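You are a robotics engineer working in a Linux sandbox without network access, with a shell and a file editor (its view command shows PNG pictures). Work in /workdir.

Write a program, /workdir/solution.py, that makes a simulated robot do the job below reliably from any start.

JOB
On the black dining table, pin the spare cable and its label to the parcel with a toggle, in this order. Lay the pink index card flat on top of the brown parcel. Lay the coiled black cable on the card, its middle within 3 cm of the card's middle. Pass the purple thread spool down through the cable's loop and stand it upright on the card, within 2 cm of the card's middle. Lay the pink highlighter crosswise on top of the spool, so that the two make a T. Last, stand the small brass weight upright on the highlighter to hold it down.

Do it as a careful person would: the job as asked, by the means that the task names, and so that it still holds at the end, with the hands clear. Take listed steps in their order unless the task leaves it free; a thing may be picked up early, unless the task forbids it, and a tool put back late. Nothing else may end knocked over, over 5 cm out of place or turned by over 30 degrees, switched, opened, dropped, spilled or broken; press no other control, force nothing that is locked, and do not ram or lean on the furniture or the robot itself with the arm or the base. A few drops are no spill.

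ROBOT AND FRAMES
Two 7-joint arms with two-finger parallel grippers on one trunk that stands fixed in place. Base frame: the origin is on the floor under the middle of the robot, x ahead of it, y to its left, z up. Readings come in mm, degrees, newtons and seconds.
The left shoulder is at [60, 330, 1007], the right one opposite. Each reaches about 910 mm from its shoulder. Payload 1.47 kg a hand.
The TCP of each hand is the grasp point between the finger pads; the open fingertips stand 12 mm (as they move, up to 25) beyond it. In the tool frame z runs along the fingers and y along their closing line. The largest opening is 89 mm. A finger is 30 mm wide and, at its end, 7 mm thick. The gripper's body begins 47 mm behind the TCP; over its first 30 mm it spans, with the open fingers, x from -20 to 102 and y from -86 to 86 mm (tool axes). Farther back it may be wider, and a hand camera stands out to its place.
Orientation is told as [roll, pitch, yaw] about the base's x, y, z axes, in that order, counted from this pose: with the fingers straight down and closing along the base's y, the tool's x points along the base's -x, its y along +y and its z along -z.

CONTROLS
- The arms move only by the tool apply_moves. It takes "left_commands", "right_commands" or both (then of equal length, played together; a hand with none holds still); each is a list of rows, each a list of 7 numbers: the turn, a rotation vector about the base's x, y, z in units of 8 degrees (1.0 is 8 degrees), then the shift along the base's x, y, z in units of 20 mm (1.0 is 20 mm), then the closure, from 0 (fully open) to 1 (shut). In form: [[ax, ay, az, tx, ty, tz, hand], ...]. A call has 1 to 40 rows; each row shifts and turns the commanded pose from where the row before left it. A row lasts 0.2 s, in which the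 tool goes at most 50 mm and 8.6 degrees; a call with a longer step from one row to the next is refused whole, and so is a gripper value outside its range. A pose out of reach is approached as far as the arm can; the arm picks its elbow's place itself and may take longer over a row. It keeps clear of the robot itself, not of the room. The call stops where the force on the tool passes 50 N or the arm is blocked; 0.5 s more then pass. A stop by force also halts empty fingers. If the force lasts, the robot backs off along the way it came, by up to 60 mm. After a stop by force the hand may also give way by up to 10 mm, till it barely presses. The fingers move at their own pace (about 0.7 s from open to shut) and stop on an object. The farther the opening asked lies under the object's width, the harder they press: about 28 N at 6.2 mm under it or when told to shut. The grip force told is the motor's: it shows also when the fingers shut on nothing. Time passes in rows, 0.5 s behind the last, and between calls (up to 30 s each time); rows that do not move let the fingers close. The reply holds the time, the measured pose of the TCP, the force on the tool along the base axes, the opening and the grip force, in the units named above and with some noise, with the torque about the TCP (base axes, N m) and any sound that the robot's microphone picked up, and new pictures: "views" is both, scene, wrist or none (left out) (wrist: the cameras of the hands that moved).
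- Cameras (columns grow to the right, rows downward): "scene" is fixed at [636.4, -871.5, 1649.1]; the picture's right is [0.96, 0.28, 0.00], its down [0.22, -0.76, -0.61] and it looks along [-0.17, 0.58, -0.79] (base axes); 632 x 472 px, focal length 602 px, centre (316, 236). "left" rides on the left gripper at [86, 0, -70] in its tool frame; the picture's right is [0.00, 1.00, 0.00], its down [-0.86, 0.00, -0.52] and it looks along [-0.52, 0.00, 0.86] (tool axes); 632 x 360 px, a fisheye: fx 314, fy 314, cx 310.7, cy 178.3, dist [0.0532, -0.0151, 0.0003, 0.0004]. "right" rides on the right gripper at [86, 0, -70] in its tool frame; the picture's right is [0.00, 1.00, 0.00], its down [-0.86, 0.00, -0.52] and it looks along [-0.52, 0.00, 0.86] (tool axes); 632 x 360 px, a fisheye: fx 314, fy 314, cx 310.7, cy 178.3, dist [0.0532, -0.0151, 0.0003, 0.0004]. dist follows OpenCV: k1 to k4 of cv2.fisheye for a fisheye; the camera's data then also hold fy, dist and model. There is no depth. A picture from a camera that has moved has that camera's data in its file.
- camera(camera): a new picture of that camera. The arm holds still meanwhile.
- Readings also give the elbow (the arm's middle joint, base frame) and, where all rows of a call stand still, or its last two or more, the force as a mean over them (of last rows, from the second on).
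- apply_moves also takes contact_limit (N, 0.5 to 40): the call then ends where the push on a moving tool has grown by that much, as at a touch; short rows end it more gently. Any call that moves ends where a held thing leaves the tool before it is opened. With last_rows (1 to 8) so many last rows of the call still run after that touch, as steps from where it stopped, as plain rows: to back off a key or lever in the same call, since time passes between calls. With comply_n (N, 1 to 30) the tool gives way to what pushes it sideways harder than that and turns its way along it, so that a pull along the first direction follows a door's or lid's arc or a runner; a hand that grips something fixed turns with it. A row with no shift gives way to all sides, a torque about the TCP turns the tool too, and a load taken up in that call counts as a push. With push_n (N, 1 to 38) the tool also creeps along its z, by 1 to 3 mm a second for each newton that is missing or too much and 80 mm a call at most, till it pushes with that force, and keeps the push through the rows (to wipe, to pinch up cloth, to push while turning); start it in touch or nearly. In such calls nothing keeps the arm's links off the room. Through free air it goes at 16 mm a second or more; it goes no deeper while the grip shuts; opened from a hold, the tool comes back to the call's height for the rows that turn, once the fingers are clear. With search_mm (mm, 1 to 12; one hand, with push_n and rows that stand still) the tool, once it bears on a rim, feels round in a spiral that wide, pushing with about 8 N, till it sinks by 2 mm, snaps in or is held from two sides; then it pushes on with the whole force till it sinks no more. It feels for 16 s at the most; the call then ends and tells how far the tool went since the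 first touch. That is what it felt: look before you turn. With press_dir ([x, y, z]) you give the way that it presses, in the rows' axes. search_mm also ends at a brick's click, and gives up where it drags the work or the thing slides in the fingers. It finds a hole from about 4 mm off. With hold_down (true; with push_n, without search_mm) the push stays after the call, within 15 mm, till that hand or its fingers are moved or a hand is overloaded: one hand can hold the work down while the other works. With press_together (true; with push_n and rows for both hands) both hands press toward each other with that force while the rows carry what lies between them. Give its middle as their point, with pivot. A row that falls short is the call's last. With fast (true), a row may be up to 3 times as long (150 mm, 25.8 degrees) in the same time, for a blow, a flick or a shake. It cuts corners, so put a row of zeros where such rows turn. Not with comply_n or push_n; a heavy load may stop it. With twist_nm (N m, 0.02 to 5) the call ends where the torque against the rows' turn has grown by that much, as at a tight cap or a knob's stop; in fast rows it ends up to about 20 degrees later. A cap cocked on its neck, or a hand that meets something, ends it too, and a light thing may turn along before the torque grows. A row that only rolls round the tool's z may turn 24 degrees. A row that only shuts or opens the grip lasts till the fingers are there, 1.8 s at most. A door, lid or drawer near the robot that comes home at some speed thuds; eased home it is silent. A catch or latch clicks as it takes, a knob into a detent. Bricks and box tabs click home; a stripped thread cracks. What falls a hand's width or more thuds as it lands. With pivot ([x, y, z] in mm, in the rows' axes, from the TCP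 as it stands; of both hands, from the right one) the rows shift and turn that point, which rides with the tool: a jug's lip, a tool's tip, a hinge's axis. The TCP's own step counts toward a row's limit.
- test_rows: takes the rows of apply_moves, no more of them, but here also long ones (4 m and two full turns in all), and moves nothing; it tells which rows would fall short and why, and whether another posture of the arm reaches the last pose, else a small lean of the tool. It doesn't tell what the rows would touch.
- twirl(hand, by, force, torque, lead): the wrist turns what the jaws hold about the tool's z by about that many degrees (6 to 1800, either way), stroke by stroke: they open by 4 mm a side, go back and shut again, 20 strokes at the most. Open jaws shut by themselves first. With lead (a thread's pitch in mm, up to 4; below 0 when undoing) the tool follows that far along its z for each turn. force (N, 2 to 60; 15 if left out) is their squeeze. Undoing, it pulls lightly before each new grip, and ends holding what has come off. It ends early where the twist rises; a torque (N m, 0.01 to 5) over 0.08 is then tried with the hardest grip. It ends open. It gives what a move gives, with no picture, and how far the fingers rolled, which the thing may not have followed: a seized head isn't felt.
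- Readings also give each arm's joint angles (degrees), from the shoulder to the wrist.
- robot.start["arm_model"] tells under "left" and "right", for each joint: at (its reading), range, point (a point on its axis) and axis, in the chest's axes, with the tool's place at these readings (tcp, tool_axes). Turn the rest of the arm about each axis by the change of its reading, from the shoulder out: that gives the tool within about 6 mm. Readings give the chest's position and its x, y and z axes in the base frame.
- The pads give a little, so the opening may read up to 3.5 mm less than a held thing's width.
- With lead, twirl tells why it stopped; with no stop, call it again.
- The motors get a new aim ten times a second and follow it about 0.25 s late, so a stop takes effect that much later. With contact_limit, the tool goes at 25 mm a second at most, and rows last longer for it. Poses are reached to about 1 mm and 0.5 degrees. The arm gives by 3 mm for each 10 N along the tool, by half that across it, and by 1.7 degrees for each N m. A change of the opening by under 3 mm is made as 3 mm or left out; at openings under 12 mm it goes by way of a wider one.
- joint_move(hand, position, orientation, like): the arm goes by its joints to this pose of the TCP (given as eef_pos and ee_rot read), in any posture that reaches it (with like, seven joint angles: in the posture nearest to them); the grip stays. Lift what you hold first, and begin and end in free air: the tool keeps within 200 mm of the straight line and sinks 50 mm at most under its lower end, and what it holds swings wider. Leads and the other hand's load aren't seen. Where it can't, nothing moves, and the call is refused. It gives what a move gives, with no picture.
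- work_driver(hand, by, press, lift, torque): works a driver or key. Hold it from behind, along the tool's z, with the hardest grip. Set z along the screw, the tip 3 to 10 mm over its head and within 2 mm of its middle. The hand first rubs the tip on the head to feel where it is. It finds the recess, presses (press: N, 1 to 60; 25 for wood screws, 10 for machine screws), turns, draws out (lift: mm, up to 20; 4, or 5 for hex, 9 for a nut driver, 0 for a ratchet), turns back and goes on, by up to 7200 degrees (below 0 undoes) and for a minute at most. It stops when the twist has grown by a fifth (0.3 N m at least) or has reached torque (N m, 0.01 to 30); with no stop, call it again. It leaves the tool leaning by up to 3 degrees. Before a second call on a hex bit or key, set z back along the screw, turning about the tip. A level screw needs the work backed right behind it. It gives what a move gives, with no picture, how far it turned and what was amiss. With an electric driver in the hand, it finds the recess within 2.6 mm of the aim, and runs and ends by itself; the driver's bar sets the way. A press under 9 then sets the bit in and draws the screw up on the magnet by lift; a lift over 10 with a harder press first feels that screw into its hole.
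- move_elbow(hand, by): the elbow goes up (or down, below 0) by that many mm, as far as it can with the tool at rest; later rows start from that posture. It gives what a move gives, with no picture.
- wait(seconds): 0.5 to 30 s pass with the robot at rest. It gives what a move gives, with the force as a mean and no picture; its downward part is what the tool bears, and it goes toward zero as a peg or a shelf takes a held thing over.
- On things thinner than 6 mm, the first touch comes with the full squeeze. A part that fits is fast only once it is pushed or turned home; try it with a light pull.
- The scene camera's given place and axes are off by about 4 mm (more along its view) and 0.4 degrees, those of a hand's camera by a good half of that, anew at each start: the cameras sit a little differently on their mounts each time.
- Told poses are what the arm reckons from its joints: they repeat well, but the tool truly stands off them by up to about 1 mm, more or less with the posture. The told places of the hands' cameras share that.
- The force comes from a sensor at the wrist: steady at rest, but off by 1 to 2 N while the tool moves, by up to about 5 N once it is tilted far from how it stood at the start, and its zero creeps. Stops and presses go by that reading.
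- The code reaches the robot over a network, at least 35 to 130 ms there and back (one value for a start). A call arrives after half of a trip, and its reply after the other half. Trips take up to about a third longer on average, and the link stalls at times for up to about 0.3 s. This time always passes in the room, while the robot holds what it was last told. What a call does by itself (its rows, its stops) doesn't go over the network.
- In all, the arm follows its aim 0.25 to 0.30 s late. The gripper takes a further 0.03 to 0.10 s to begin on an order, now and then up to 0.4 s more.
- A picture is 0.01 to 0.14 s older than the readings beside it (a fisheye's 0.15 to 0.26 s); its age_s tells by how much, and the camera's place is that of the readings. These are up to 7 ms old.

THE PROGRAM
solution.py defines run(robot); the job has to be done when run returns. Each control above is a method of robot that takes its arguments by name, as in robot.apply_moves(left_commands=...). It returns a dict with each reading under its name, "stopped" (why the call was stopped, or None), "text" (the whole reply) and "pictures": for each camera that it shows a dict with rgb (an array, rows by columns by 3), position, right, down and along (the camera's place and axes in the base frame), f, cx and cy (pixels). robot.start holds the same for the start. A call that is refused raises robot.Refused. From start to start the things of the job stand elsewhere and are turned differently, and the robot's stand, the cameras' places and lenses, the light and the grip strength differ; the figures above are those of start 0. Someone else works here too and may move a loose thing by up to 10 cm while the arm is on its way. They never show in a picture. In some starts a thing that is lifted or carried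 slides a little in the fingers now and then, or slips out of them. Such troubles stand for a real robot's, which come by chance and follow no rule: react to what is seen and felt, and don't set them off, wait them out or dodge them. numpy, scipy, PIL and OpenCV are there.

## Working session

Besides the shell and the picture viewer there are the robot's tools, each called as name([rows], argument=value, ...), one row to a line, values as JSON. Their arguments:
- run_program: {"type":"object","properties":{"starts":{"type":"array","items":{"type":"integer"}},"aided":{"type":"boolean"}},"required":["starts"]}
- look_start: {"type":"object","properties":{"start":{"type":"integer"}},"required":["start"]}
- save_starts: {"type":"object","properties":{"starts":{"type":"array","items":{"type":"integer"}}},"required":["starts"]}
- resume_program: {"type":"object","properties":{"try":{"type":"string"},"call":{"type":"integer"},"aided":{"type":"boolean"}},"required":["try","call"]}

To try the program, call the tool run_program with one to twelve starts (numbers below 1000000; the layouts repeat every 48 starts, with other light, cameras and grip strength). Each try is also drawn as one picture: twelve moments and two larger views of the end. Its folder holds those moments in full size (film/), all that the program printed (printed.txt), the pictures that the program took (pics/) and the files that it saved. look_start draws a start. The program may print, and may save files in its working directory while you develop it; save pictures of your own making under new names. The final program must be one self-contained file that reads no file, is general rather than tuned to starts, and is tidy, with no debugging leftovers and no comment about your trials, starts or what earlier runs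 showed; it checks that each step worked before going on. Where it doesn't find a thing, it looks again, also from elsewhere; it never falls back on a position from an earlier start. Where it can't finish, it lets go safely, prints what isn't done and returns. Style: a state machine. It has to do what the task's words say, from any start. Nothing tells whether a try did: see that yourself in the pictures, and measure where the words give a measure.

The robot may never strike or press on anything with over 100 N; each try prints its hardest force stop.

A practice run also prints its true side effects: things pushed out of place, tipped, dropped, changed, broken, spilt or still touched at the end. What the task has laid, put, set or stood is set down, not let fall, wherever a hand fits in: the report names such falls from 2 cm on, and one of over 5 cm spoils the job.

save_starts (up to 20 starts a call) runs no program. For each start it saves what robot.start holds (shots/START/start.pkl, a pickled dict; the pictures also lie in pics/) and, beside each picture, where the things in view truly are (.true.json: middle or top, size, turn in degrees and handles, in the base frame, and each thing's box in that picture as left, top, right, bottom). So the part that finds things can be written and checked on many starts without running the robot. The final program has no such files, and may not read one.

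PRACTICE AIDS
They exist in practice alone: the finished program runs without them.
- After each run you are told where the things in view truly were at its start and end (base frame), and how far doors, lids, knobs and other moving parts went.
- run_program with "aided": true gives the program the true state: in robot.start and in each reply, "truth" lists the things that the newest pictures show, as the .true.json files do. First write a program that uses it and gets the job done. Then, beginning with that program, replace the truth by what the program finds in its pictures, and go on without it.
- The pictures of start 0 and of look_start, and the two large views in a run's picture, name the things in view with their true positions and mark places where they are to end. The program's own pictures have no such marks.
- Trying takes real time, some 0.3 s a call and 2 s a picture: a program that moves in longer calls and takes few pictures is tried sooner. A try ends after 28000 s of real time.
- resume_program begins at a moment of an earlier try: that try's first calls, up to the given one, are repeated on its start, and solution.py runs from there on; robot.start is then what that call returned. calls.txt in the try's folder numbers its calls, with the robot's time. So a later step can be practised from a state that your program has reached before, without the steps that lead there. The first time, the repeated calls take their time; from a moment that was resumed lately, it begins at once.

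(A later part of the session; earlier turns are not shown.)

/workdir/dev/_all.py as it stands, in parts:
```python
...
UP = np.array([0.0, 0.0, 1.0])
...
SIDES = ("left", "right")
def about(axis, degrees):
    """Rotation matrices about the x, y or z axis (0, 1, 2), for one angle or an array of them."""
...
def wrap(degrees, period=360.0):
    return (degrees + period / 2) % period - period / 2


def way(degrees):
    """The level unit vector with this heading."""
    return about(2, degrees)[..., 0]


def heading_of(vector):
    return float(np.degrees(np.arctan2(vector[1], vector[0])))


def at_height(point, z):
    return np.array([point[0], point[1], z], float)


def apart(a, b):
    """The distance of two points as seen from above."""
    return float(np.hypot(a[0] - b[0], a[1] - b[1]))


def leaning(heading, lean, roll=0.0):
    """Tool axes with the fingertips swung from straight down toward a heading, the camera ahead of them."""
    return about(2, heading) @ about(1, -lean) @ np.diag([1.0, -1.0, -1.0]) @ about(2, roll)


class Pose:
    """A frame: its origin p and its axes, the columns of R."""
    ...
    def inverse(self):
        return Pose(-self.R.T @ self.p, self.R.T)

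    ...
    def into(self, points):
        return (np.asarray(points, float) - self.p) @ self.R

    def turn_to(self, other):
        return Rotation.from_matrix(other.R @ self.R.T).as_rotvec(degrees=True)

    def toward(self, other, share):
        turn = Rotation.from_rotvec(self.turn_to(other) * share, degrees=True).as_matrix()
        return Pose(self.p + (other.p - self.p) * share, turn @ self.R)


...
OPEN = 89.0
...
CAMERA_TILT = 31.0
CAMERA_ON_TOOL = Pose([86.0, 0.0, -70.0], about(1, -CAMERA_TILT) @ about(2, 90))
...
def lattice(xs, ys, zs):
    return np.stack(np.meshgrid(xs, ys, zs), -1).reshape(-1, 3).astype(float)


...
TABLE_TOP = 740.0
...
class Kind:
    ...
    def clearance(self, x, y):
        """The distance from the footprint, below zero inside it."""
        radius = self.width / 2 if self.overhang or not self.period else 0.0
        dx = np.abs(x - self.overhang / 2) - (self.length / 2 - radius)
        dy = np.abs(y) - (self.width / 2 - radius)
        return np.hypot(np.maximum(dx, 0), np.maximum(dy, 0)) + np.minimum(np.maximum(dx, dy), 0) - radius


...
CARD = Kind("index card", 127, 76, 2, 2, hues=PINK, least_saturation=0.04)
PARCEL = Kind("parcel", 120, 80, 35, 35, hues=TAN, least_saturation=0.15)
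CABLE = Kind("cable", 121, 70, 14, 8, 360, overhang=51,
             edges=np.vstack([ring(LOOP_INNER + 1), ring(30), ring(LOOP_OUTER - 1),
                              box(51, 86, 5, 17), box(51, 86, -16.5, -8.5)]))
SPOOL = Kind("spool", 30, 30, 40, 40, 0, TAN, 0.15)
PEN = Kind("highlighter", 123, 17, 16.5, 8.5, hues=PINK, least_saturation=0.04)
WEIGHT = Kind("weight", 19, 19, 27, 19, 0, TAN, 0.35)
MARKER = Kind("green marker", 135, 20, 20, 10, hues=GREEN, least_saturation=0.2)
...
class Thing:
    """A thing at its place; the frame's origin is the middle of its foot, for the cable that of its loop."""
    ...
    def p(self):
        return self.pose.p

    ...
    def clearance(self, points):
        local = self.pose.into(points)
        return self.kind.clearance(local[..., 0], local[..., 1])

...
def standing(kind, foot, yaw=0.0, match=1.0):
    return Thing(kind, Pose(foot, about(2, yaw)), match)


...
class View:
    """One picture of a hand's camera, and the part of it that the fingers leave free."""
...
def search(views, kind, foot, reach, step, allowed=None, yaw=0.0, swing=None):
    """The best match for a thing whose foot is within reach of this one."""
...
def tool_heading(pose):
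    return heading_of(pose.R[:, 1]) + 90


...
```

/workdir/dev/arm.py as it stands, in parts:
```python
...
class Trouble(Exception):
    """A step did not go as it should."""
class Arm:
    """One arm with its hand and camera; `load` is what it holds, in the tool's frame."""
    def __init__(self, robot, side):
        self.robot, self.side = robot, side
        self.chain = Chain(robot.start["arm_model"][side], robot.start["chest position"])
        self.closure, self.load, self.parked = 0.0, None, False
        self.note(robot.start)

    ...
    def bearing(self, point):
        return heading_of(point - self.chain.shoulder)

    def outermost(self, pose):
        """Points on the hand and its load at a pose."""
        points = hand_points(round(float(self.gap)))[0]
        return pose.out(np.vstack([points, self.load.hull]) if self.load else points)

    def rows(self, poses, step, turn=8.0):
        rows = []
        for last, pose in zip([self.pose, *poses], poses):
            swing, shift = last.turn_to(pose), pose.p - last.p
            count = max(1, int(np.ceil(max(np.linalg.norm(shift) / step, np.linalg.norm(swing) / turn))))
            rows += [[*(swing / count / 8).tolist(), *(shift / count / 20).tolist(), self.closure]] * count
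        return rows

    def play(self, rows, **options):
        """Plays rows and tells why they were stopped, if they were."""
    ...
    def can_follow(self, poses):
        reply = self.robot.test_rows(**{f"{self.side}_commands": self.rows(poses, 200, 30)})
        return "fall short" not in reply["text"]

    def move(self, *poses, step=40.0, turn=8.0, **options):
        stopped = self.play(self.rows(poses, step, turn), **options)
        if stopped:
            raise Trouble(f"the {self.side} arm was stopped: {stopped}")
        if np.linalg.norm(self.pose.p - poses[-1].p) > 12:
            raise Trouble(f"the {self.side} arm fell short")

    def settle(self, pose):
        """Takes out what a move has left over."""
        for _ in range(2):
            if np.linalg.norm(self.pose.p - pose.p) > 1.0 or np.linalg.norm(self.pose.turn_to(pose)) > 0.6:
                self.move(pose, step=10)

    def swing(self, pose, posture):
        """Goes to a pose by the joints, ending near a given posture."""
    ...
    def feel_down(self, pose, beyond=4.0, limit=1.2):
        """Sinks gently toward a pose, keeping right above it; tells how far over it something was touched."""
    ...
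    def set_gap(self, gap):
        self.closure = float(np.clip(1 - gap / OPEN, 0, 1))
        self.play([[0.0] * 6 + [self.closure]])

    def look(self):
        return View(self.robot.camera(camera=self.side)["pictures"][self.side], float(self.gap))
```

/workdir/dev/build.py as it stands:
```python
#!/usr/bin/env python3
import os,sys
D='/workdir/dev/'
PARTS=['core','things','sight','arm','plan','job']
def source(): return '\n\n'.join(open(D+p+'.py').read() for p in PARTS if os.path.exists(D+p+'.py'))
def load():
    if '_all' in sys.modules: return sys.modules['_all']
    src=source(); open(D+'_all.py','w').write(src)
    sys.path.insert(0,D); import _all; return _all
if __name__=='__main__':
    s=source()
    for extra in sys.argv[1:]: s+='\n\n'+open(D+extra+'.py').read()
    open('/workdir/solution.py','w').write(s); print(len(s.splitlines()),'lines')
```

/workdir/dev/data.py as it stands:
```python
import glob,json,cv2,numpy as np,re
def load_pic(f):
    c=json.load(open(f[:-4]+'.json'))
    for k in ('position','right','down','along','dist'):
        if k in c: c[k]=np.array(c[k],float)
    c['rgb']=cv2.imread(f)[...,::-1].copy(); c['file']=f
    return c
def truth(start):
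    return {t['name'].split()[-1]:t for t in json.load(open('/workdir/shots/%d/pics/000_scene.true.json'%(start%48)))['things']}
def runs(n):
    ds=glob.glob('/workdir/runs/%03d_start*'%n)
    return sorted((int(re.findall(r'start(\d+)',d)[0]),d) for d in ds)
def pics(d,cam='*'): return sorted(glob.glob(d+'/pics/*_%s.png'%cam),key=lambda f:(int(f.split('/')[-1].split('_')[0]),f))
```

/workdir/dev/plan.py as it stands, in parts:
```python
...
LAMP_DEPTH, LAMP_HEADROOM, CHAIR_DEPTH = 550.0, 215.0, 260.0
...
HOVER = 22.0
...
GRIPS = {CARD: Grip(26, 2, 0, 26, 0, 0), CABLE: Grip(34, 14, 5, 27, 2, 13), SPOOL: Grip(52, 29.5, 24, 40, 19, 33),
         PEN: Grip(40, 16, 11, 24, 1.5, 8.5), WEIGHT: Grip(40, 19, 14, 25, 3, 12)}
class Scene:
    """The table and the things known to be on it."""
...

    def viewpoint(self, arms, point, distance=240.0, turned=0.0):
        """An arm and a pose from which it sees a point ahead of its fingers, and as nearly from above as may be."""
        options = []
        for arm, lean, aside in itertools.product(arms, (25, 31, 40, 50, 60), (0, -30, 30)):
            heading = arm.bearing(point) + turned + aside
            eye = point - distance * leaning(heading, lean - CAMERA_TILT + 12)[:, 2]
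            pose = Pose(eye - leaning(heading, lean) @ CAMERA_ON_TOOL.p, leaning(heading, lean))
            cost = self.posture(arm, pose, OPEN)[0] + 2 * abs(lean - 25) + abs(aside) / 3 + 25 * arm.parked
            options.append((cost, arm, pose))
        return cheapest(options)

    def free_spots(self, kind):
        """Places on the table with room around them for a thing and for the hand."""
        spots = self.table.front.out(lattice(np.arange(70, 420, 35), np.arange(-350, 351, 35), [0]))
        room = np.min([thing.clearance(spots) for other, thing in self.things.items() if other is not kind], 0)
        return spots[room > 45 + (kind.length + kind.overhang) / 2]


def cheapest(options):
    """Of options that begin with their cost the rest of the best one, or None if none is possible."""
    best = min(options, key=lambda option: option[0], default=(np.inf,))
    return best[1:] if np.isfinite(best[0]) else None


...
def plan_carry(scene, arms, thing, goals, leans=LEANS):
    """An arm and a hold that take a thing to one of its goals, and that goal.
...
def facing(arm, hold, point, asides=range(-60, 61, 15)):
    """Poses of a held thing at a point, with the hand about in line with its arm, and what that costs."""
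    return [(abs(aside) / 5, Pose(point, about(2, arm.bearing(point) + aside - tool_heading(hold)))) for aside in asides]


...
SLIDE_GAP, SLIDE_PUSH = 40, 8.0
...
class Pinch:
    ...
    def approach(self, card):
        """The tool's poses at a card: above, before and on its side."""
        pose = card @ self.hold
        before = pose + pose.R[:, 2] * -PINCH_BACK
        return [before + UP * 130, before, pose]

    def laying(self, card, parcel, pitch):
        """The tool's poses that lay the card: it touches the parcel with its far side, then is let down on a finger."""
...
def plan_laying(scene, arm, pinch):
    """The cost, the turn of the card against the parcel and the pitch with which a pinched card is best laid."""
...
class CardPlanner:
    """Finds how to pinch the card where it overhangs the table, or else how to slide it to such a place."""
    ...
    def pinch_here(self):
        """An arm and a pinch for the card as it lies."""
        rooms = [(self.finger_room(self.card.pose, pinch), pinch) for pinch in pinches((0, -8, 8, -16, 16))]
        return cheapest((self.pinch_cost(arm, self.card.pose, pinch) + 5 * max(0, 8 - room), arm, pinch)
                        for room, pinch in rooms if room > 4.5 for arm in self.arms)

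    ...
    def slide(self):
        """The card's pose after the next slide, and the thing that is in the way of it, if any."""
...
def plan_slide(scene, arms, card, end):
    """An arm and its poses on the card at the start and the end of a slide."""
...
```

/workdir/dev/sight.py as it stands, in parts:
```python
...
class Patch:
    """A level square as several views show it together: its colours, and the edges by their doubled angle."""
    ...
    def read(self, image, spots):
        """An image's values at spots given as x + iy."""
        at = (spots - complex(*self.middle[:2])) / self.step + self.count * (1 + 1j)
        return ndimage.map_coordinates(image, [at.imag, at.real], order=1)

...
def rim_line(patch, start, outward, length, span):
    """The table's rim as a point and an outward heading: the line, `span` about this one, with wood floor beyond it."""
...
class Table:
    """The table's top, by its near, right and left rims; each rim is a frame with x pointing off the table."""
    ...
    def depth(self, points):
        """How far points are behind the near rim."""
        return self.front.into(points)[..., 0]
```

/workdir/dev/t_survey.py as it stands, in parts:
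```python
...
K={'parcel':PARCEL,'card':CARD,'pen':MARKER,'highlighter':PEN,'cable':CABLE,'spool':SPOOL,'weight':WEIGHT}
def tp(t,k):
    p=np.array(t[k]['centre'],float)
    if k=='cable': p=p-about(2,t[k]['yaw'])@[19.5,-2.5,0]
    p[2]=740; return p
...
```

View /workdir/view/a.png

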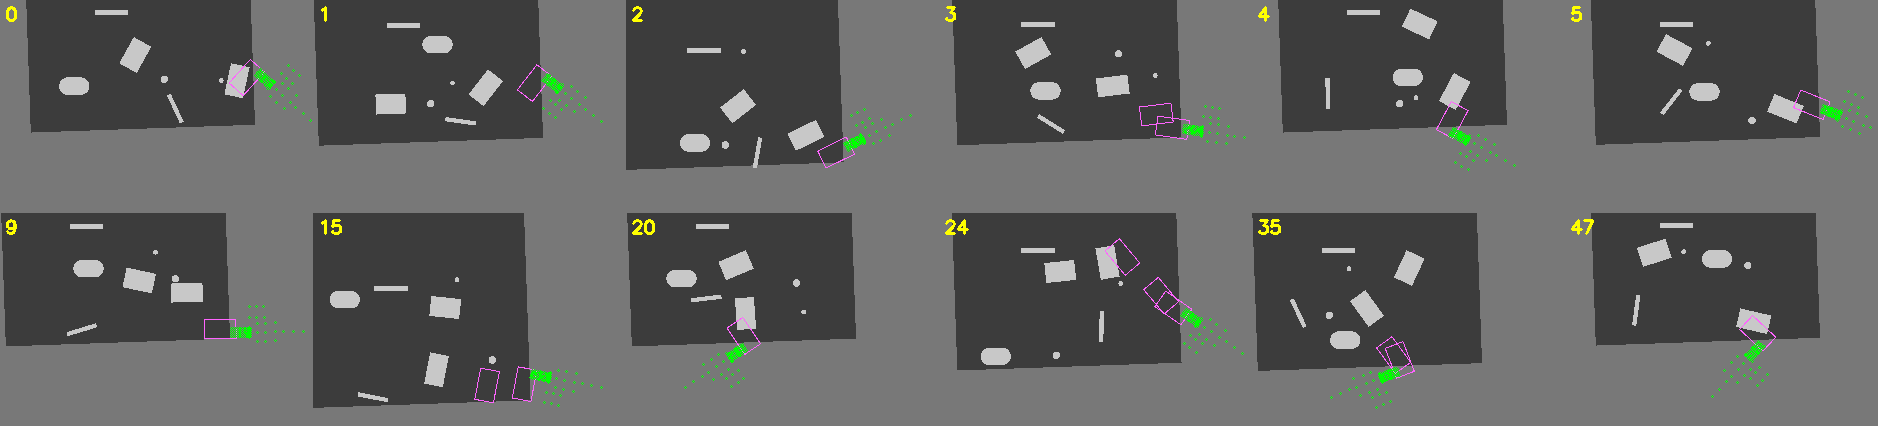

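```bash
cd /workdir/dev && cat > t_close.py <<'E'
from t_survey import *
res={}
for s,d in runs(11):
    t=truth(s); th={k:standing(K[k],tp(t,k),t[k]['yaw']) for k in K if k in t}
    for x in pics(d)[8:]:
        c=load_pic(x); hover=c['position'][2]<980; v=View(c,49 if hover else 89)
        k=min(th,key=lambda k:apart(th[k].p,c['position']))
        if s in(24,34) and k=='cable': continue
        kind=K[k]; step=.7 if hover else 1.0
        a=search([v],kind,th[k].p,12,step,yaw=th[k].yaw,swing=10)
        def allowed(g):
            ok=th[k].clearance(g)>kind.width/2
            for kk,o in th.items(): ok&=o.clearance(g)>kind.width/2-3
            return ok
        b=search([v],kind,th[k].p,130,1.5,allowed) if not hover else a
        w=search([v],kind,th[k].p,130,1.5) if not hover else a
        e=v.tool.R.T@(a.p-th[k].p); h=tool_heading(v.tool); e=about(2,-h)@(a.p-th[k].p)
        res.setdefault((k,hover),[]).append((a.match,w.match,b.match,apart(w.p,a.p),e[0],e[1],wrap(a.yaw-th[k].yaw,kind.period) if kind.period else 0))
np.set_printoptions(precision=2,suppress=True,linewidth=200)
for k,v in sorted(res.items()):
    v=np.array(v); print(k,len(v),'match %.2f..%.2f wide %.2f false<%.2f d%.1f'%(v[:,0].min(),v[:,0].max(),v[:,1].min(),v[:,2].max(),v[:,3].max()),'err mean',v[:,4:].mean(0),'sd',v[:,4:].std(0))
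E
time python3 t_close.py
```

```text
('cable', np.False_) 10 match 0.62..0.67 wide 0.58 false<0.18 d3.3 err mean [ 0.08  0.85 -0.21] sd [1.89 2.05 0.66]
('cable', np.True_) 11 match 0.31..0.49 wide 0.31 false<0.49 d0.0 err mean [-0.25 -0.08  0.15] sd [2.91 1.48 1.03]
('card', np.False_) 13 match 0.85..0.94 wide 0.85 false<0.43 d0.3 err mean [ 1.43  1.41 -0.09] sd [1.23 1.34 0.29]
('highlighter', np.False_) 11 match 0.85..0.90 wide 0.81 false<0.44 d0.9 err mean [ 0.43  0.8  -0.02] sd [2.43 1.02 0.41]
('highlighter', np.True_) 11 match 0.47..0.88 wide 0.47 false<0.88 d0.0 err mean [ 1.35  0.99 -0.1 ] sd [1.9  2.21 0.33]
('parcel', np.False_) 12 match 0.60..0.94 wide 0.70 false<0.32 d0.9 err mean [1.66 1.21 0.01] sd [1.47 1.77 0.26]
('spool', np.False_) 11 match 0.84..0.95 wide 0.88 false<0.37 d1.0 err mean [0.53 0.58 0.  ] sd [1.74 1.56 0.  ]
('spool', np.True_) 11 match 0.69..0.95 wide 0.69 false<0.95 d0.0 err mean [1.68 0.98 0.  ] sd [1.68 1.18 0.  ]
('weight', np.False_) 12 match 0.72..0.82 wide 0.69 false<0.36 d0.4 err mean [1.13 0.64 0.  ] sd [1.74 1.95 0.  ]
('weight', np.True_) 12 match 0.73..0.85 wide 0.73 false<0.85 d0.0 err mean [1.29 0.83 0.  ] sd [1.89 1.76 0.  ]
real	1m34.777s
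user	1m29.339s
sys	0m2.585s
```

```bash
cd /workdir/dev && python3 - <<'E'
s=open('plan.py').read()
s=s.replace('''            pose = Pose(eye - leaning(heading, lean) @ CAMERA_ON_TOOL.p, leaning(heading, lean))
''','''            pose = with_camera_at(eye, heading, lean)
''')
s=s.replace('''def cheapest(options):''','''def with_camera_at(eye, heading, lean):
    return Pose(eye - leaning(heading, lean) @ CAMERA_ON_TOOL.p, leaning(heading, lean))


def cheapest(options):''')
s=s.replace('''    def viewpoint(self''','''    def headroom(self, points):
        """How far these points have to rise to pass over everything near them."""
        rises = [TABLE_TOP + SPOOL.height + 8 - points[:, 2].min()]
        for thing in self.things.values():
            near = thing.clearance(points) < 25
            rises += [thing.top + 12 - points[near, 2].min()] if near.any() else []
        return max(rises)

    def viewpoint(self''')
open('plan.py','w').write(s)
s=open('arm.py').read()
s=s.replace("self.closure, self.load, self.parked = 0.0, None, False","self.closure, self.load, self.parked, self.camera_error = 0.0, None, False, 0.0")
s=s.replace('''        return View(self.robot.camera(camera=self.side)["pictures"][self.side], float(self.gap))''','''        picture = dict(self.robot.camera(camera=self.side)["pictures"][self.side])
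        picture["position"] = np.array(picture["position"]) - self.camera_error * np.array(picture["right"])
        return View(picture, float(self.gap))

    def holds(self, grip):
        return abs(self.gap - grip.width) < min(4.0, 0.6 * grip.width)''')
open('arm.py','w').write(s)
E
cat > job.py <<'E'
# ---------------------------------------------------------------- the job

ORDER = (CARD, CABLE, SPOOL, PEN, WEIGHT)
SURVEY_ORDER = (PARCEL, CARD, MARKER, PEN, CABLE, SPOOL, WEIGHT)
ELBOW_UP = np.array([0.0, 0, 0, 90, 0, 60, 0])
SWING_HEIGHT = TABLE_TOP + 210


class State(enum.Enum):
    SURVEY, LOCATE, SLIDE_CARD, PINCH_CARD, LAY_CARD, GRASP, SET_DOWN, CHECK, RECOVER, DONE, GIVE_UP = range(11)


def sure_match(kind):
    return 0.35 if kind is CABLE else 0.55


class Job:
    """The state machine: each state is a method that returns the next one."""

    def __init__(self, robot):
        self.robot, self.arms = robot, [Arm(robot, side) for side in SIDES]
        self.scene, self.stack = None, [PARCEL]
        self.errand, self.in_the_way = CARD, None
        self.arm, self.pinch, self.goal, self.pen_arm, self.pen_pose = None, None, None, None, None
        self.visits = Counter()

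    def run(self):
        state = State.SURVEY
        while state is not State.DONE:
            self.visits[state, len(self.stack)] += 1
            if self.visits[state, len(self.stack)] > (6 if state is State.RECOVER else 24):
                state = State.GIVE_UP
            try:
                log(self, state)
                state = getattr(self, state.name.lower())()
            except (Trouble, self.robot.Refused) as trouble:
                print(f"{self.errand.name}: {trouble}")
                state = State.DONE if state is State.GIVE_UP else State.RECOVER

    @property
    def things(self):
        return self.scene.things

    @property
    def wanted(self):
        return ORDER[len(self.stack) - 1]

    # Getting about

    def park(self, arm):
        if not arm.parked:
            self.go(arm, Pose([330, 1.35 * arm.chain.shoulder[1], 1060], leaning(0, CAMERA_TILT)))
            arm.parked = True

    def travel(self, arm, goal, then=(), by_joints=False):
        for other in self.arms:
            if other is not arm:
                self.park(other)
        self.go(arm, goal, then, by_joints)

    def go(self, arm, goal, then=(), by_joints=False):
        """Up, across and down to a pose, in a posture from which the arm can go on through the poses `then`."""
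        def raised(pose, z):
            return Pose(at_height(pose.p, max(z, pose.p[2])), pose.R)

        passing = [arm.pose.toward(goal, share) for share in np.linspace(0, 1, 20)]
        height = max(pose.p[2] + self.scene.headroom(arm.outermost(pose)) for pose in passing)
        route = [raised(arm.pose, height), raised(goal, height), goal]
        if by_joints or not arm.can_follow([*route, *then]):
            last = then[-1] if then else goal
            posture = self.scene.posture(arm, last, round(float(arm.gap)))[1]
            safe = max(SWING_HEIGHT, height + 70)
            ends = [raised(pose, safe) + way(arm.bearing(pose.p)) * min(0, 690 - apart(pose.p, arm.chain.shoulder))
                    for pose in (arm.pose, goal)]
            arm.move(route[0], ends[0], step=30)
            arm.swing(ends[1], ELBOW_UP if posture is None else posture)
            route = route[1:]
            if not arm.can_follow([*route, *then]):
                raise Trouble(f"the {arm.side} arm cannot get there")
        for pose in route:
            if np.linalg.norm(pose.p - arm.pose.p) > 2 or np.linalg.norm(arm.pose.turn_to(pose)) > 1:
                arm.move(pose, step=30 if arm.load else 45)

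    # Looking

    def look_at(self, point, turned=0.0, distance=240.0):
        found = self.scene.viewpoint(self.arms, point, distance, turned)
        if not found:
            raise Trouble("no camera can get a view of that place")
        arm, pose = found
        self.travel(arm, pose)
        return arm.look()

    def vacancy(self, kind):
        """A test of where on the table a thing of this kind could be."""
        def allowed(points):
            free = (self.scene.table.clearance(points) < -3) & (self.scene.table.depth(points) < LAMP_DEPTH + 90)
            for other, thing in self.things.items():
                if other is not kind:
                    free &= thing.clearance(points) > min(kind.width / 2, 20) - 6
            return free
        return allowed

    def search_table(self, views, kinds):
        for kind in kinds:
            self.things.pop(kind, None)
        for kind in kinds:
            thing = search(views, kind, self.scene.table.front.out([260, 0, 0]), 560, 2.5, self.vacancy(kind))
            if thing.match > 0.6 * sure_match(kind):
                self.things[kind] = thing

    def refresh(self, view, kind, reach=14.0):
        """Measures a thing anew near where it is thought to be; tells whether it is there."""
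        known = self.things[kind]
        near = reach < 30
        thing = search([view], kind, known.p, reach, 1.0 if near else 1.5, None if near else self.vacancy(kind),
                       known.yaw, 10 if near else None)
        if thing.match > sure_match(kind):
            self.things[kind] = thing
        log_seen(self, thing, reach)
        return thing.match > sure_match(kind)

    def find(self, kind):
        """Looks at a thing from close by; if it is not there, looks from other sides, and then over the whole table."""
        for attempt in range(3):
            for turned in (0, 45) if kind in self.things else ():
                view = self.look_at(self.things[kind].p + UP * kind.level, turned)
                if self.refresh(view, kind) or self.refresh(view, kind, 130):
                    for other in [other for other in self.things if other is not kind and other not in self.stack[1:]]:
                        if apart(self.things[other].p, self.things[kind].p) < 150:
                            self.refresh(view, other)
                    return view
            if attempt < 2:
                spots = lattice([90, 260, 430], [-290, -100, 100, 290], [0]) + [40 * attempt, 30 * attempt, 0]
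                self.search_table([self.look_at(spot, 30 * attempt, 330) for spot in self.scene.table.front.out(spots)], [kind])
        raise Trouble(f"the {kind.name} is nowhere to be seen")

    # The states

    def survey(self):
        views = []
        for arm in self.arms if self.visits[State.SURVEY, 1] % 2 else self.arms[::-1]:
            arm.set_gap(OPEN)
            arm.swing(with_camera_at(np.array([400, arm.chain.shoulder[1], 1200]), 0, 22), ELBOW_UP)
            views.append(arm.look())
        scene = Scene(Table(views))
        for arm in self.arms:
            side = np.sign(arm.chain.shoulder[1])
            for eye, lean in (([150, 250 * side, 400], 31), ([350, 190 * side, 320], 40)):
                arm.move(with_camera_at(scene.table.front.out(eye), 0, lean))
                views.append(arm.look())
            self.scene = scene
            self.park(arm)
        scene.table = Table(views)
        self.search_table(views, SURVEY_ORDER)
        self.find(PARCEL)
        return State.LOCATE

    def locate(self):
        self.errand, self.in_the_way = self.in_the_way or self.wanted, None
        view = self.find(self.errand)
        if self.errand is not CARD:
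            return State.GRASP
        self.scene.table.refine(view, self.things[CARD].p)
        found = CardPlanner(self.scene, self.arms).pinch_here()
        if not found:
            return State.SLIDE_CARD
        self.arm, self.pinch = found
        return State.PINCH_CARD

    def slide_card(self):
        card = self.things[CARD]
        end, blockers = CardPlanner(self.scene, self.arms).slide()
        if blockers:
            self.in_the_way = blockers[0]
            return State.LOCATE
        found = plan_slide(self.scene, self.arms, card, end)
        if not found:
            raise Trouble("neither hand can slide it from there")
        arm, hold = found
        arm.set_gap(SLIDE_GAP)
        self.travel(arm, card.pose @ hold + UP * 50, [card.pose @ hold, end @ hold])
        seen = search([arm.look()], CARD, card.p, 10, 1.0, yaw=card.yaw, swing=6)
        log_seen(self, seen, 10)
        if seen.match < 0.25:
            return State.LOCATE
        start = card.pose @ hold
        arm.move(start + UP * 6, step=12)
        arm.settle(start + UP * 6)
        over = arm.feel_down(start, limit=2)
        if over is None or over > 5:
            raise Trouble("the fingers did not come down on it")
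        push = dict(push_n=SLIDE_PUSH, press_dir=[0, 0, -1])
        arm.play(arm.rows([arm.pose] * 5, 1), **push)
        finish = end @ hold
        finish.p[2] = arm.pose.p[2]
        stopped = arm.play(arm.rows([finish], 6, 2), **push)
        arm.move(arm.pose + UP * 40, step=10)
        self.things[CARD] = Thing(CARD, end)
        if stopped:
            raise Trouble(f"the slide was stopped: {stopped}")
        return State.LOCATE

    def pinch_card(self):
        arm, grip, card = self.arm, GRIPS[CARD], self.things[CARD]
        above, before, pose = self.pinch.approach(card.pose)
        arm.set_gap(grip.opening)
        self.travel(arm, above, [before, pose], by_joints=True)
        seen = search([arm.look()], CARD, card.p, 10, 1.0, yaw=card.yaw, swing=6)
        log_seen(self, seen, 10)
        if seen.match < 0.3:
            return State.LOCATE
        arm.move(before, step=20)
        arm.settle(before)
        if arm.play(arm.rows([pose], 4), contact_limit=3):
            arm.move(before, above, step=20)
            raise Trouble("the fingers met something on the way to its side")
        arm.set_gap(grip.squeeze)
        log_note(self, f"gap {arm.gap}")
        if not arm.holds(grip):
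            arm.set_gap(grip.opening)
            arm.move(before, above, step=20)
            raise Trouble("the fingers shut on nothing")
        arm.load = Thing(CARD, self.pinch.hold.inverse())
        del self.things[CARD]
        arm.move(arm.pose + UP * 30, step=8)
        return State.LAY_CARD

    def lay_card(self):
        arm, grip = self.arm, GRIPS[CARD]
        parcel = self.things[PARCEL]
        cost, turn, pitch = plan_laying(self.scene, arm, self.pinch)
        if not np.isfinite(cost):
            raise Trouble("the parcel is out of this hand's reach")
        on_parcel = Pose(UP * PARCEL.height, about(2, turn))
        path = self.pinch.laying(parcel.pose @ on_parcel, parcel, pitch)
        self.travel(arm, path[0] + UP * HOVER, path)
        seen = search([arm.look()], PARCEL, parcel.p, 12, 1.0, yaw=parcel.yaw, swing=6)
        log_seen(self, seen, 12)
        arm.settle(path[0] + UP * HOVER)
        over = arm.feel_down(path[0], beyond=3)
        log_note(self, f"over {over} gap {arm.gap}")
        arm.set_gap(grip.release)
        arm.load = None
        self.things[CARD] = Thing(CARD, parcel.pose @ on_parcel)
        arm.move(*path[1:], step=5)
        arm.move(path[-1] + UP * 40, step=15)
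        return State.CHECK

    def stack_goals(self, arm, hold):
        """Where the thing that is wanted next may go on the stack."""
        card, kind = self.things[CARD], self.wanted
        if kind is CABLE:
            return [(cost + 15 * abs(goal.R[:, 0] @ card.pose.R[:, 1]), goal + goal.R[:, 0] * -6)
                    for cost, goal in facing(arm, hold, at_height(card.p, card.top))]
        if kind is SPOOL:
            return facing(arm, hold, at_height(self.things[CABLE].p, card.top))
        spool = self.things[SPOOL]
        if kind is PEN:
            return facing(arm, hold, at_height(spool.p, spool.top))
        pen = self.things[PEN]
        goal = Pose(pen.pose.out([pen.pose.into(spool.p)[0], 0, PEN.height]), about(2, tool_heading(self.pen_pose) - tool_heading(hold)))
        return [(np.linalg.norm((goal @ hold).turn_to(self.pen_pose)), goal)] if arm is self.pen_arm else []

    def table_goals(self, arm, hold):
        """Free places on the table that both arms reach."""
        spots = self.scene.free_spots(self.errand)
        costs = np.max([np.linalg.norm(spots - other.chain.shoulder, axis=1) for other in self.arms], 0) / 2
        return [(costs[i] + cost, goal) for i in np.argsort(costs)[:3] for cost, goal in facing(arm, hold, spots[i], (-30, 0, 30))]

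    def grasp(self):
        kind = self.errand
        thing, grip = self.things[kind], GRIPS[kind]
        found = plan_carry(self.scene, self.arms, thing, self.stack_goals) if kind is self.wanted else None
        self.to_stack = bool(found)
        found = found or plan_carry(self.scene, self.arms, thing, self.table_goals)
        if not found:
            raise Trouble("neither hand can take it where it lies")
        arm, hold, self.goal = found
        self.arm, above = arm, UP * (kind.height - grip.low + 14)
        arm.set_gap(grip.opening)
        self.travel(arm, thing.pose @ hold + above, [thing.pose @ hold])
        seen = search([arm.look()], kind, thing.p, 10, 0.7, yaw=thing.yaw, swing=6)
        log_seen(self, seen, 10)
        if seen.match < 0.6 * sure_match(kind):
            return State.LOCATE
        pose = seen.pose @ hold
        arm.settle(pose + above)
        if arm.play(arm.rows([pose], 3), contact_limit=2.5) and arm.pose.p[2] > pose.p[2] + 3:
            raise Trouble("a finger met something on the way down")
        arm.set_gap(grip.squeeze)
        log_note(self, f"gap {arm.gap} err {np.round(arm.pose.p - pose.p, 1)} lean {np.degrees(np.arccos(-pose.R[2, 2])):.0f} heading {tool_heading(pose):.0f} {arm.side}")
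        if not arm.holds(grip):
            raise Trouble("the fingers did not shut on it")
        arm.load = Thing(kind, (hold + UP * (arm.pose.p[2] - pose.p[2])).inverse())
        del self.things[kind]
        arm.move(arm.pose + UP * 20, step=8)
        return State.SET_DOWN

    def set_down(self):
        arm, kind, goal = self.arm, self.errand, self.goal
        grip = GRIPS[kind]
        pose, above = goal @ arm.load.pose.inverse(), UP * (HOVER if kind is SPOOL else 12)
        self.travel(arm, pose + above, [pose])
        view = arm.look()
        carried = Thing(kind, arm.pose @ arm.load.pose)
        seen = search([view], kind, carried.p, 10, 0.5, yaw=carried.yaw, swing=6)
        log_note(self, f"in hand {seen.match:.2f} {np.round(about(2, -tool_heading(pose)) @ (seen.p - carried.p), 2)} {seen.yaw - carried.yaw:.1f} gap {arm.gap}")
        if kind is PEN:
            arm.camera_error += (seen.p - carried.p) @ arm.pose.R[:, 1]
        for anchor in self.stack[1:]:
            known = self.things[anchor]
            seen = search([view], anchor, known.p, 8, 0.7, yaw=known.yaw, swing=4)
            log_note(self, f"anchor {anchor.name} {seen.match:.2f} {np.round(about(2, -tool_heading(pose)) @ (seen.p - known.p), 2)} {seen.yaw - known.yaw:.1f}")
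        if kind is WEIGHT and self.to_stack:
            log_note(self, f"pen by sight {(seen.p - self.pen_pose.p) @ self.pen_pose.R[:, 1]:.2f}")
            pose = pose + self.pen_pose.R[:, 1] * ((self.pen_pose.p - pose.p) @ self.pen_pose.R[:, 1])
        arm.settle(pose + above)
        over = arm.feel_down(pose)
        log_note(self, f"over {over} err {np.round(about(2, -tool_heading(pose)) @ (arm.pose.p - pose.p), 2)}")
        if kind is PEN:
            self.pen_arm, self.pen_pose = arm, arm.pose
        arm.set_gap(grip.release)
        self.things[kind], arm.load = Thing(kind, goal), None
        if kind in (PEN, WEIGHT):
            arm.look()
            arm.set_gap(grip.opening)
        arm.move(arm.pose + UP * (kind.height - grip.low + 14), step=8)
        return State.CHECK if self.to_stack else State.LOCATE

    def check(self):
        kind = self.errand
        view = self.look_at(self.things[kind].p + UP * kind.level, distance=210)
        for layer in self.stack:
            self.refresh(view, layer)
        if not self.refresh(view, kind, 25):
            print("CHECK FAILED", kind.name)
        self.stack.append(kind)
        if kind is not WEIGHT:
            return State.LOCATE
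        for arm in self.arms:
            self.park(arm)
        return State.DONE

    def recover(self):
        for arm in self.arms:
            arm.look()
        return State.GIVE_UP

    def give_up(self):
        print("Not done:", ", ".join(kind.name for kind in ORDER if kind not in self.stack))
        return State.DONE


def run(robot):
    Job(robot).run()
E
cat >> sight.py <<'E'

    def refine(self, view, point):
        """Measures anew, in a close view, each rim that runs near this point."""
        for i, rim in enumerate(self.rims):
            inside, along, _ = rim.into(point)
            if -inside < 110:
                start, outward = rim.out([0, along, 0]), heading_of(rim.R[:, 0])
                start, _, match = rim_line(Patch([view], start, 150, 1.0), start, outward, 280, (14, 0))
                if match > 0.2:
                    self.rims[i] = Pose(start, rim.R)
E
cat > tail.py <<'E'
# ---- development only
NAMES={'index card':CARD,'small parcel':PARCEL,'coiled cable':CABLE,'thread spool':SPOOL,'highlighter':PEN,'brass weight':WEIGHT}
TRUTH={}; CLOCK=[0]; CALLS=[0]; LOG=[]
def out(*a):
    LOG.append(' '.join(str(x) for x in a)); open('log.txt','a').write(LOG[-1]+'\n')
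class Spy:
    def __init__(s,r): s.r=r; s.start=r.start; s.Refused=r.Refused; s.see(r.start)
    def see(s,o):
        CLOCK[0]=o.get('clock',CLOCK[0])
        for t in o.get('truth') or []:
            if t['name'] in NAMES:
                k=NAMES[t['name']]; old=TRUTH.get(k); TRUTH[k]=t
                if old and (np.abs(np.subtract(old['centre'],t['centre'])).max()>1.5 or abs(old['tilt']-t['tilt'])>2): out('      T',t['name'],t['centre'],'yaw',t['yaw'],'tilt',t['tilt'],t['foot_top_z'])
        if o.get('stopped') and 'contact' not in str(o['stopped']) and 'touch' not in str(o['stopped']): out('      stop:',o['stopped'])
        for l in str(o.get('text','')).split('\n'):
            if 'sound' in l.lower() or 'microphone' in l.lower(): out('      ',l[:200])
        return o
    def __getattr__(s,n):
        def f(**k):
            CALLS[0]+=1; o=getattr(s.r,n)(**k)
            if n=='test_rows' and 'fall short' in o['text']: out('      test:',o['text'][:260].replace('\n',' '))
            if n=='joint_move': out('      swing to',o[k['hand']+'_joint angles'])
            if n=='camera': out('      pic',CALLS[0],k['camera'])
            return s.see(o)
        return f
def true_p(k):
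    t=TRUTH[k]; p=np.array(t['centre'],float)
    return p-about(2,t['yaw'])@[19.5,-2.5,0] if k is CABLE else p
def log(job,state): out('%s %s  t=%.0f call %d'%(state.name,job.errand.name,CLOCK[0],CALLS[0]))
def log_note(job,text): out('   ',text)
def log_seen(job,th,reach):
    e=''
    if th.kind in TRUTH: e='err %s %.1f'%(np.round((th.p-true_p(th.kind))[:2],1),wrap(th.yaw-TRUTH[th.kind]['yaw'],th.kind.period) if th.kind.period else 0)
    out('    seen',th.kind.name,'r%d'%reach,'m%.2f'%th.match,np.round(th.p),'%.0f'%th.yaw,e)
_print=print
def print(*a): out('!!',*a); _print(*a)
def run(robot):
    import time; t0=time.process_time()
    Job(Spy(robot)).run()
    out('end t=%.0f calls %d cpu %.0f'%(CLOCK[0],CALLS[0],time.process_time()-t0))
E
python3 build.py tail && python3 -c "import ast;ast.parse(open('/workdir/solution.py').read())"
```

```text
1280 lines
```

run_program(starts=[5], aided=true)

```text
start 5: the program crashed; ended at 72 s after 41 calls; force stops 0; side effects: none; picture: runs/012_start5/film.png
truly, at the start (base frame, mm): index card middle [567.0, -380.0, 741.0], turned 68.0 degrees; small parcel middle [802.0, 64.0, 757.0], turned 62.0 degrees; coiled cable middle [632.0, -50.0, 747.0], turned -90.0 degrees; thread spool middle [520.0, -246.0, 760.0], turned -131.0 degrees; highlighter middle [595.0, 77.0, 748.0], turned -38.0 degrees; brass weight middle [829.0, -71.0, 753.0], turned 33.0 degrees
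truly, at the end (base frame, mm): index card middle [579.0, -476.0, 741.0], turned 70.0 degrees; small parcel middle [802.0, 64.0, 757.0], turned 62.0 degrees; coiled cable middle [632.0, -50.0, 747.0], turned -90.0 degrees; thread spool middle [520.0, -246.0, 760.0], turned -131.0 degrees; highlighter middle [595.0, 77.0, 748.0], turned -38.0 degrees; brass weight middle [829.0, -71.0, 753.0], turned 33.0 degrees
truly, parts that move: reading lamp switch slides from 0 (shut) to 4 (open) mm: -0 at the start, -0 to -0 on the way, -0 at the end
Traceback (most recent call last):
  File "solution.py", line 1279, in run
    Job(Spy(robot)).run()
    ~~~~~~~~~~~~~~~~~~~^^
  File "solution.py", line 917, in run
    state = getattr(self, state.name.lower())()
  File "solution.py", line 1055, in slide_card
    end, blockers = CardPlanner(self.scene, self.arms).slide()
                    ~~~~~~~~~~~~~~~~~~~~~~~~~~~~~~~~~~~~~~~~^^
  File "solution.py", line 851, in slide
    poses = [Pose(spots[i, j], about(2, yaws[k])) for i, j, k in zip(*np.unravel_index(path[1:-1], nodes.shape))] + [goal]
                                                                      ~~~~~~~~~~~~~~~~^^^^^^^^^^^^^^^^^^^^^^^^^
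TypeError: indices must be integral: the provided empty sequence was inferred as float. Wrap it with 'np.array(indices, dtype=np.intp)'
```

```bash
cd /workdir && cat runs/012_start5/log.txt; wc -l dev/{core,things,sight,arm,plan,job}.py; grep -n "push" runs/012_start5/calls.txt | cut -c1-250
```

```text
SURVEY index card  t=0 call 0
      swing to [0.0, -56.7, -0.1, 144.4, 0.0, 70.2, -0.3]
      pic 3 left
      swing to [-0.2, -56.7, 0.1, 144.4, 0.1, 70.1, -0.1]
      pic 6 right
      pic 8 left
      pic 10 left
      pic 14 right
      pic 16 right
      pic 21 left
    seen parcel r14 m0.93 [803.  67. 740.] 62 err [1.2 3. ] -0.3
    seen green marker r14 m0.13 [902.  45. 740.] -91 
    seen weight r14 m0.74 [829. -67. 740.] 0 err [0.3 3.9] 0.0
LOCATE index card  t=45 call 21
      pic 26 right
    seen index card r14 m0.93 [ 569. -378.  740.] 68 err [2.5 1.7] 0.3
    seen spool r14 m0.86 [ 522. -244.  740.] 0 err [1.8 2. ] 0.0
SLIDE_CARD index card  t=51 call 26
      pic 30 right
    seen index card r10 m0.72 [ 568. -380.  740.] 68 err [1.5 0.4] -0.0
      stop: stopped in row 4 (right hand): the force on the tool changed by as much as was asked; the commanded pose now lies on the row's line, as far along as the tool got
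      T index card [579.0, -476.0, 741.0] yaw 70.0 tilt 0 [740.0, 742.0]
LOCATE index card  t=70 call 37
      pic 41 right
    seen index card r14 m0.90 [ 580. -475.  740.] 70 err [1.3 1.2] -0.2
SLIDE_CARD index card  t=72 call 41
  166 dev/core.py
  101 dev/things.py
  175 dev/sight.py
   98 dev/arm.py
  332 dev/plan.py
  356 dev/job.py
 1228 total
```

```bash
cd /workdir/dev && python3 - <<'E'
s=open('plan.py').read()
s=s.replace("zip(*np.unravel_index(path[1:-1], nodes.shape))] + [goal]","zip(*np.unravel_index(path, nodes.shape))][1:-1] + [goal]")
open('plan.py','w').write(s)
s=open('job.py').read()
s=s.replace('''        stopped = arm.play(arm.rows([finish], 6, 2), **push)
''','''        log_note(self, f"slide from {np.round(card.p)} {card.yaw:.0f} to {np.round(end.p)} {heading_of(end.R[:, 0]):.0f} over {over:.1f} start err {np.round(arm.pose.p - start.p, 1)} lean {np.degrees(np.arccos(-start.R[2, 2])):.0f} h {tool_heading(start):.0f}")
        stopped = arm.play(arm.rows([finish], 6, 2), **push)
        log_note(self, f"end err {np.round(arm.pose.p - finish.p, 1)} {np.round(finish.turn_to(arm.pose), 1)}")
''')
open('job.py','w').write(s)
s=open('tail.py').read()
s=s.replace("'contact' not in str(o['stopped']) and 'touch' not in str(o['stopped'])","'as much as was asked' not in str(o['stopped'])")
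open('tail.py','w').write(s)
E
python3 build.py tail
```

```text
1282 lines
```

run_program(starts=[5], aided=true)

```text
start 5: the program ran to its end; ended at 299 s after 225 calls; force stops 0; side effects: none; picture: runs/013_start5/film.png
truly, at the start (base frame, mm): index card middle [567.0, -380.0, 741.0], turned 68.0 degrees; small parcel middle [802.0, 64.0, 757.0], turned 62.0 degrees; coiled cable middle [632.0, -50.0, 747.0], turned -90.0 degrees; thread spool middle [520.0, -246.0, 760.0], turned -131.0 degrees; highlighter middle [595.0, 77.0, 748.0], turned -38.0 degrees; brass weight middle [829.0, -71.0, 753.0], turned 33.0 degrees
truly, at the end (base frame, mm): index card middle [815.0, 88.0, 776.0], turned 62.0 degrees; small parcel middle [802.0, 64.0, 757.0], turned 62.0 degrees; coiled cable middle [817.0, 76.0, 784.0], turned -78.0 degrees; thread spool middle [819.0, 99.0, 797.0], turned -100.0 degrees; highlighter middle [826.0, 105.0, 825.0], turned -18.0 degrees; brass weight middle [849.0, 237.0, 753.0], turned 39.0 degrees
truly, parts that move: reading lamp switch slides from 0 (shut) to 4 (open) mm: -0 at the start, -0 to -0 on the way, -0 at the end
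CHECK FAILED weight
```

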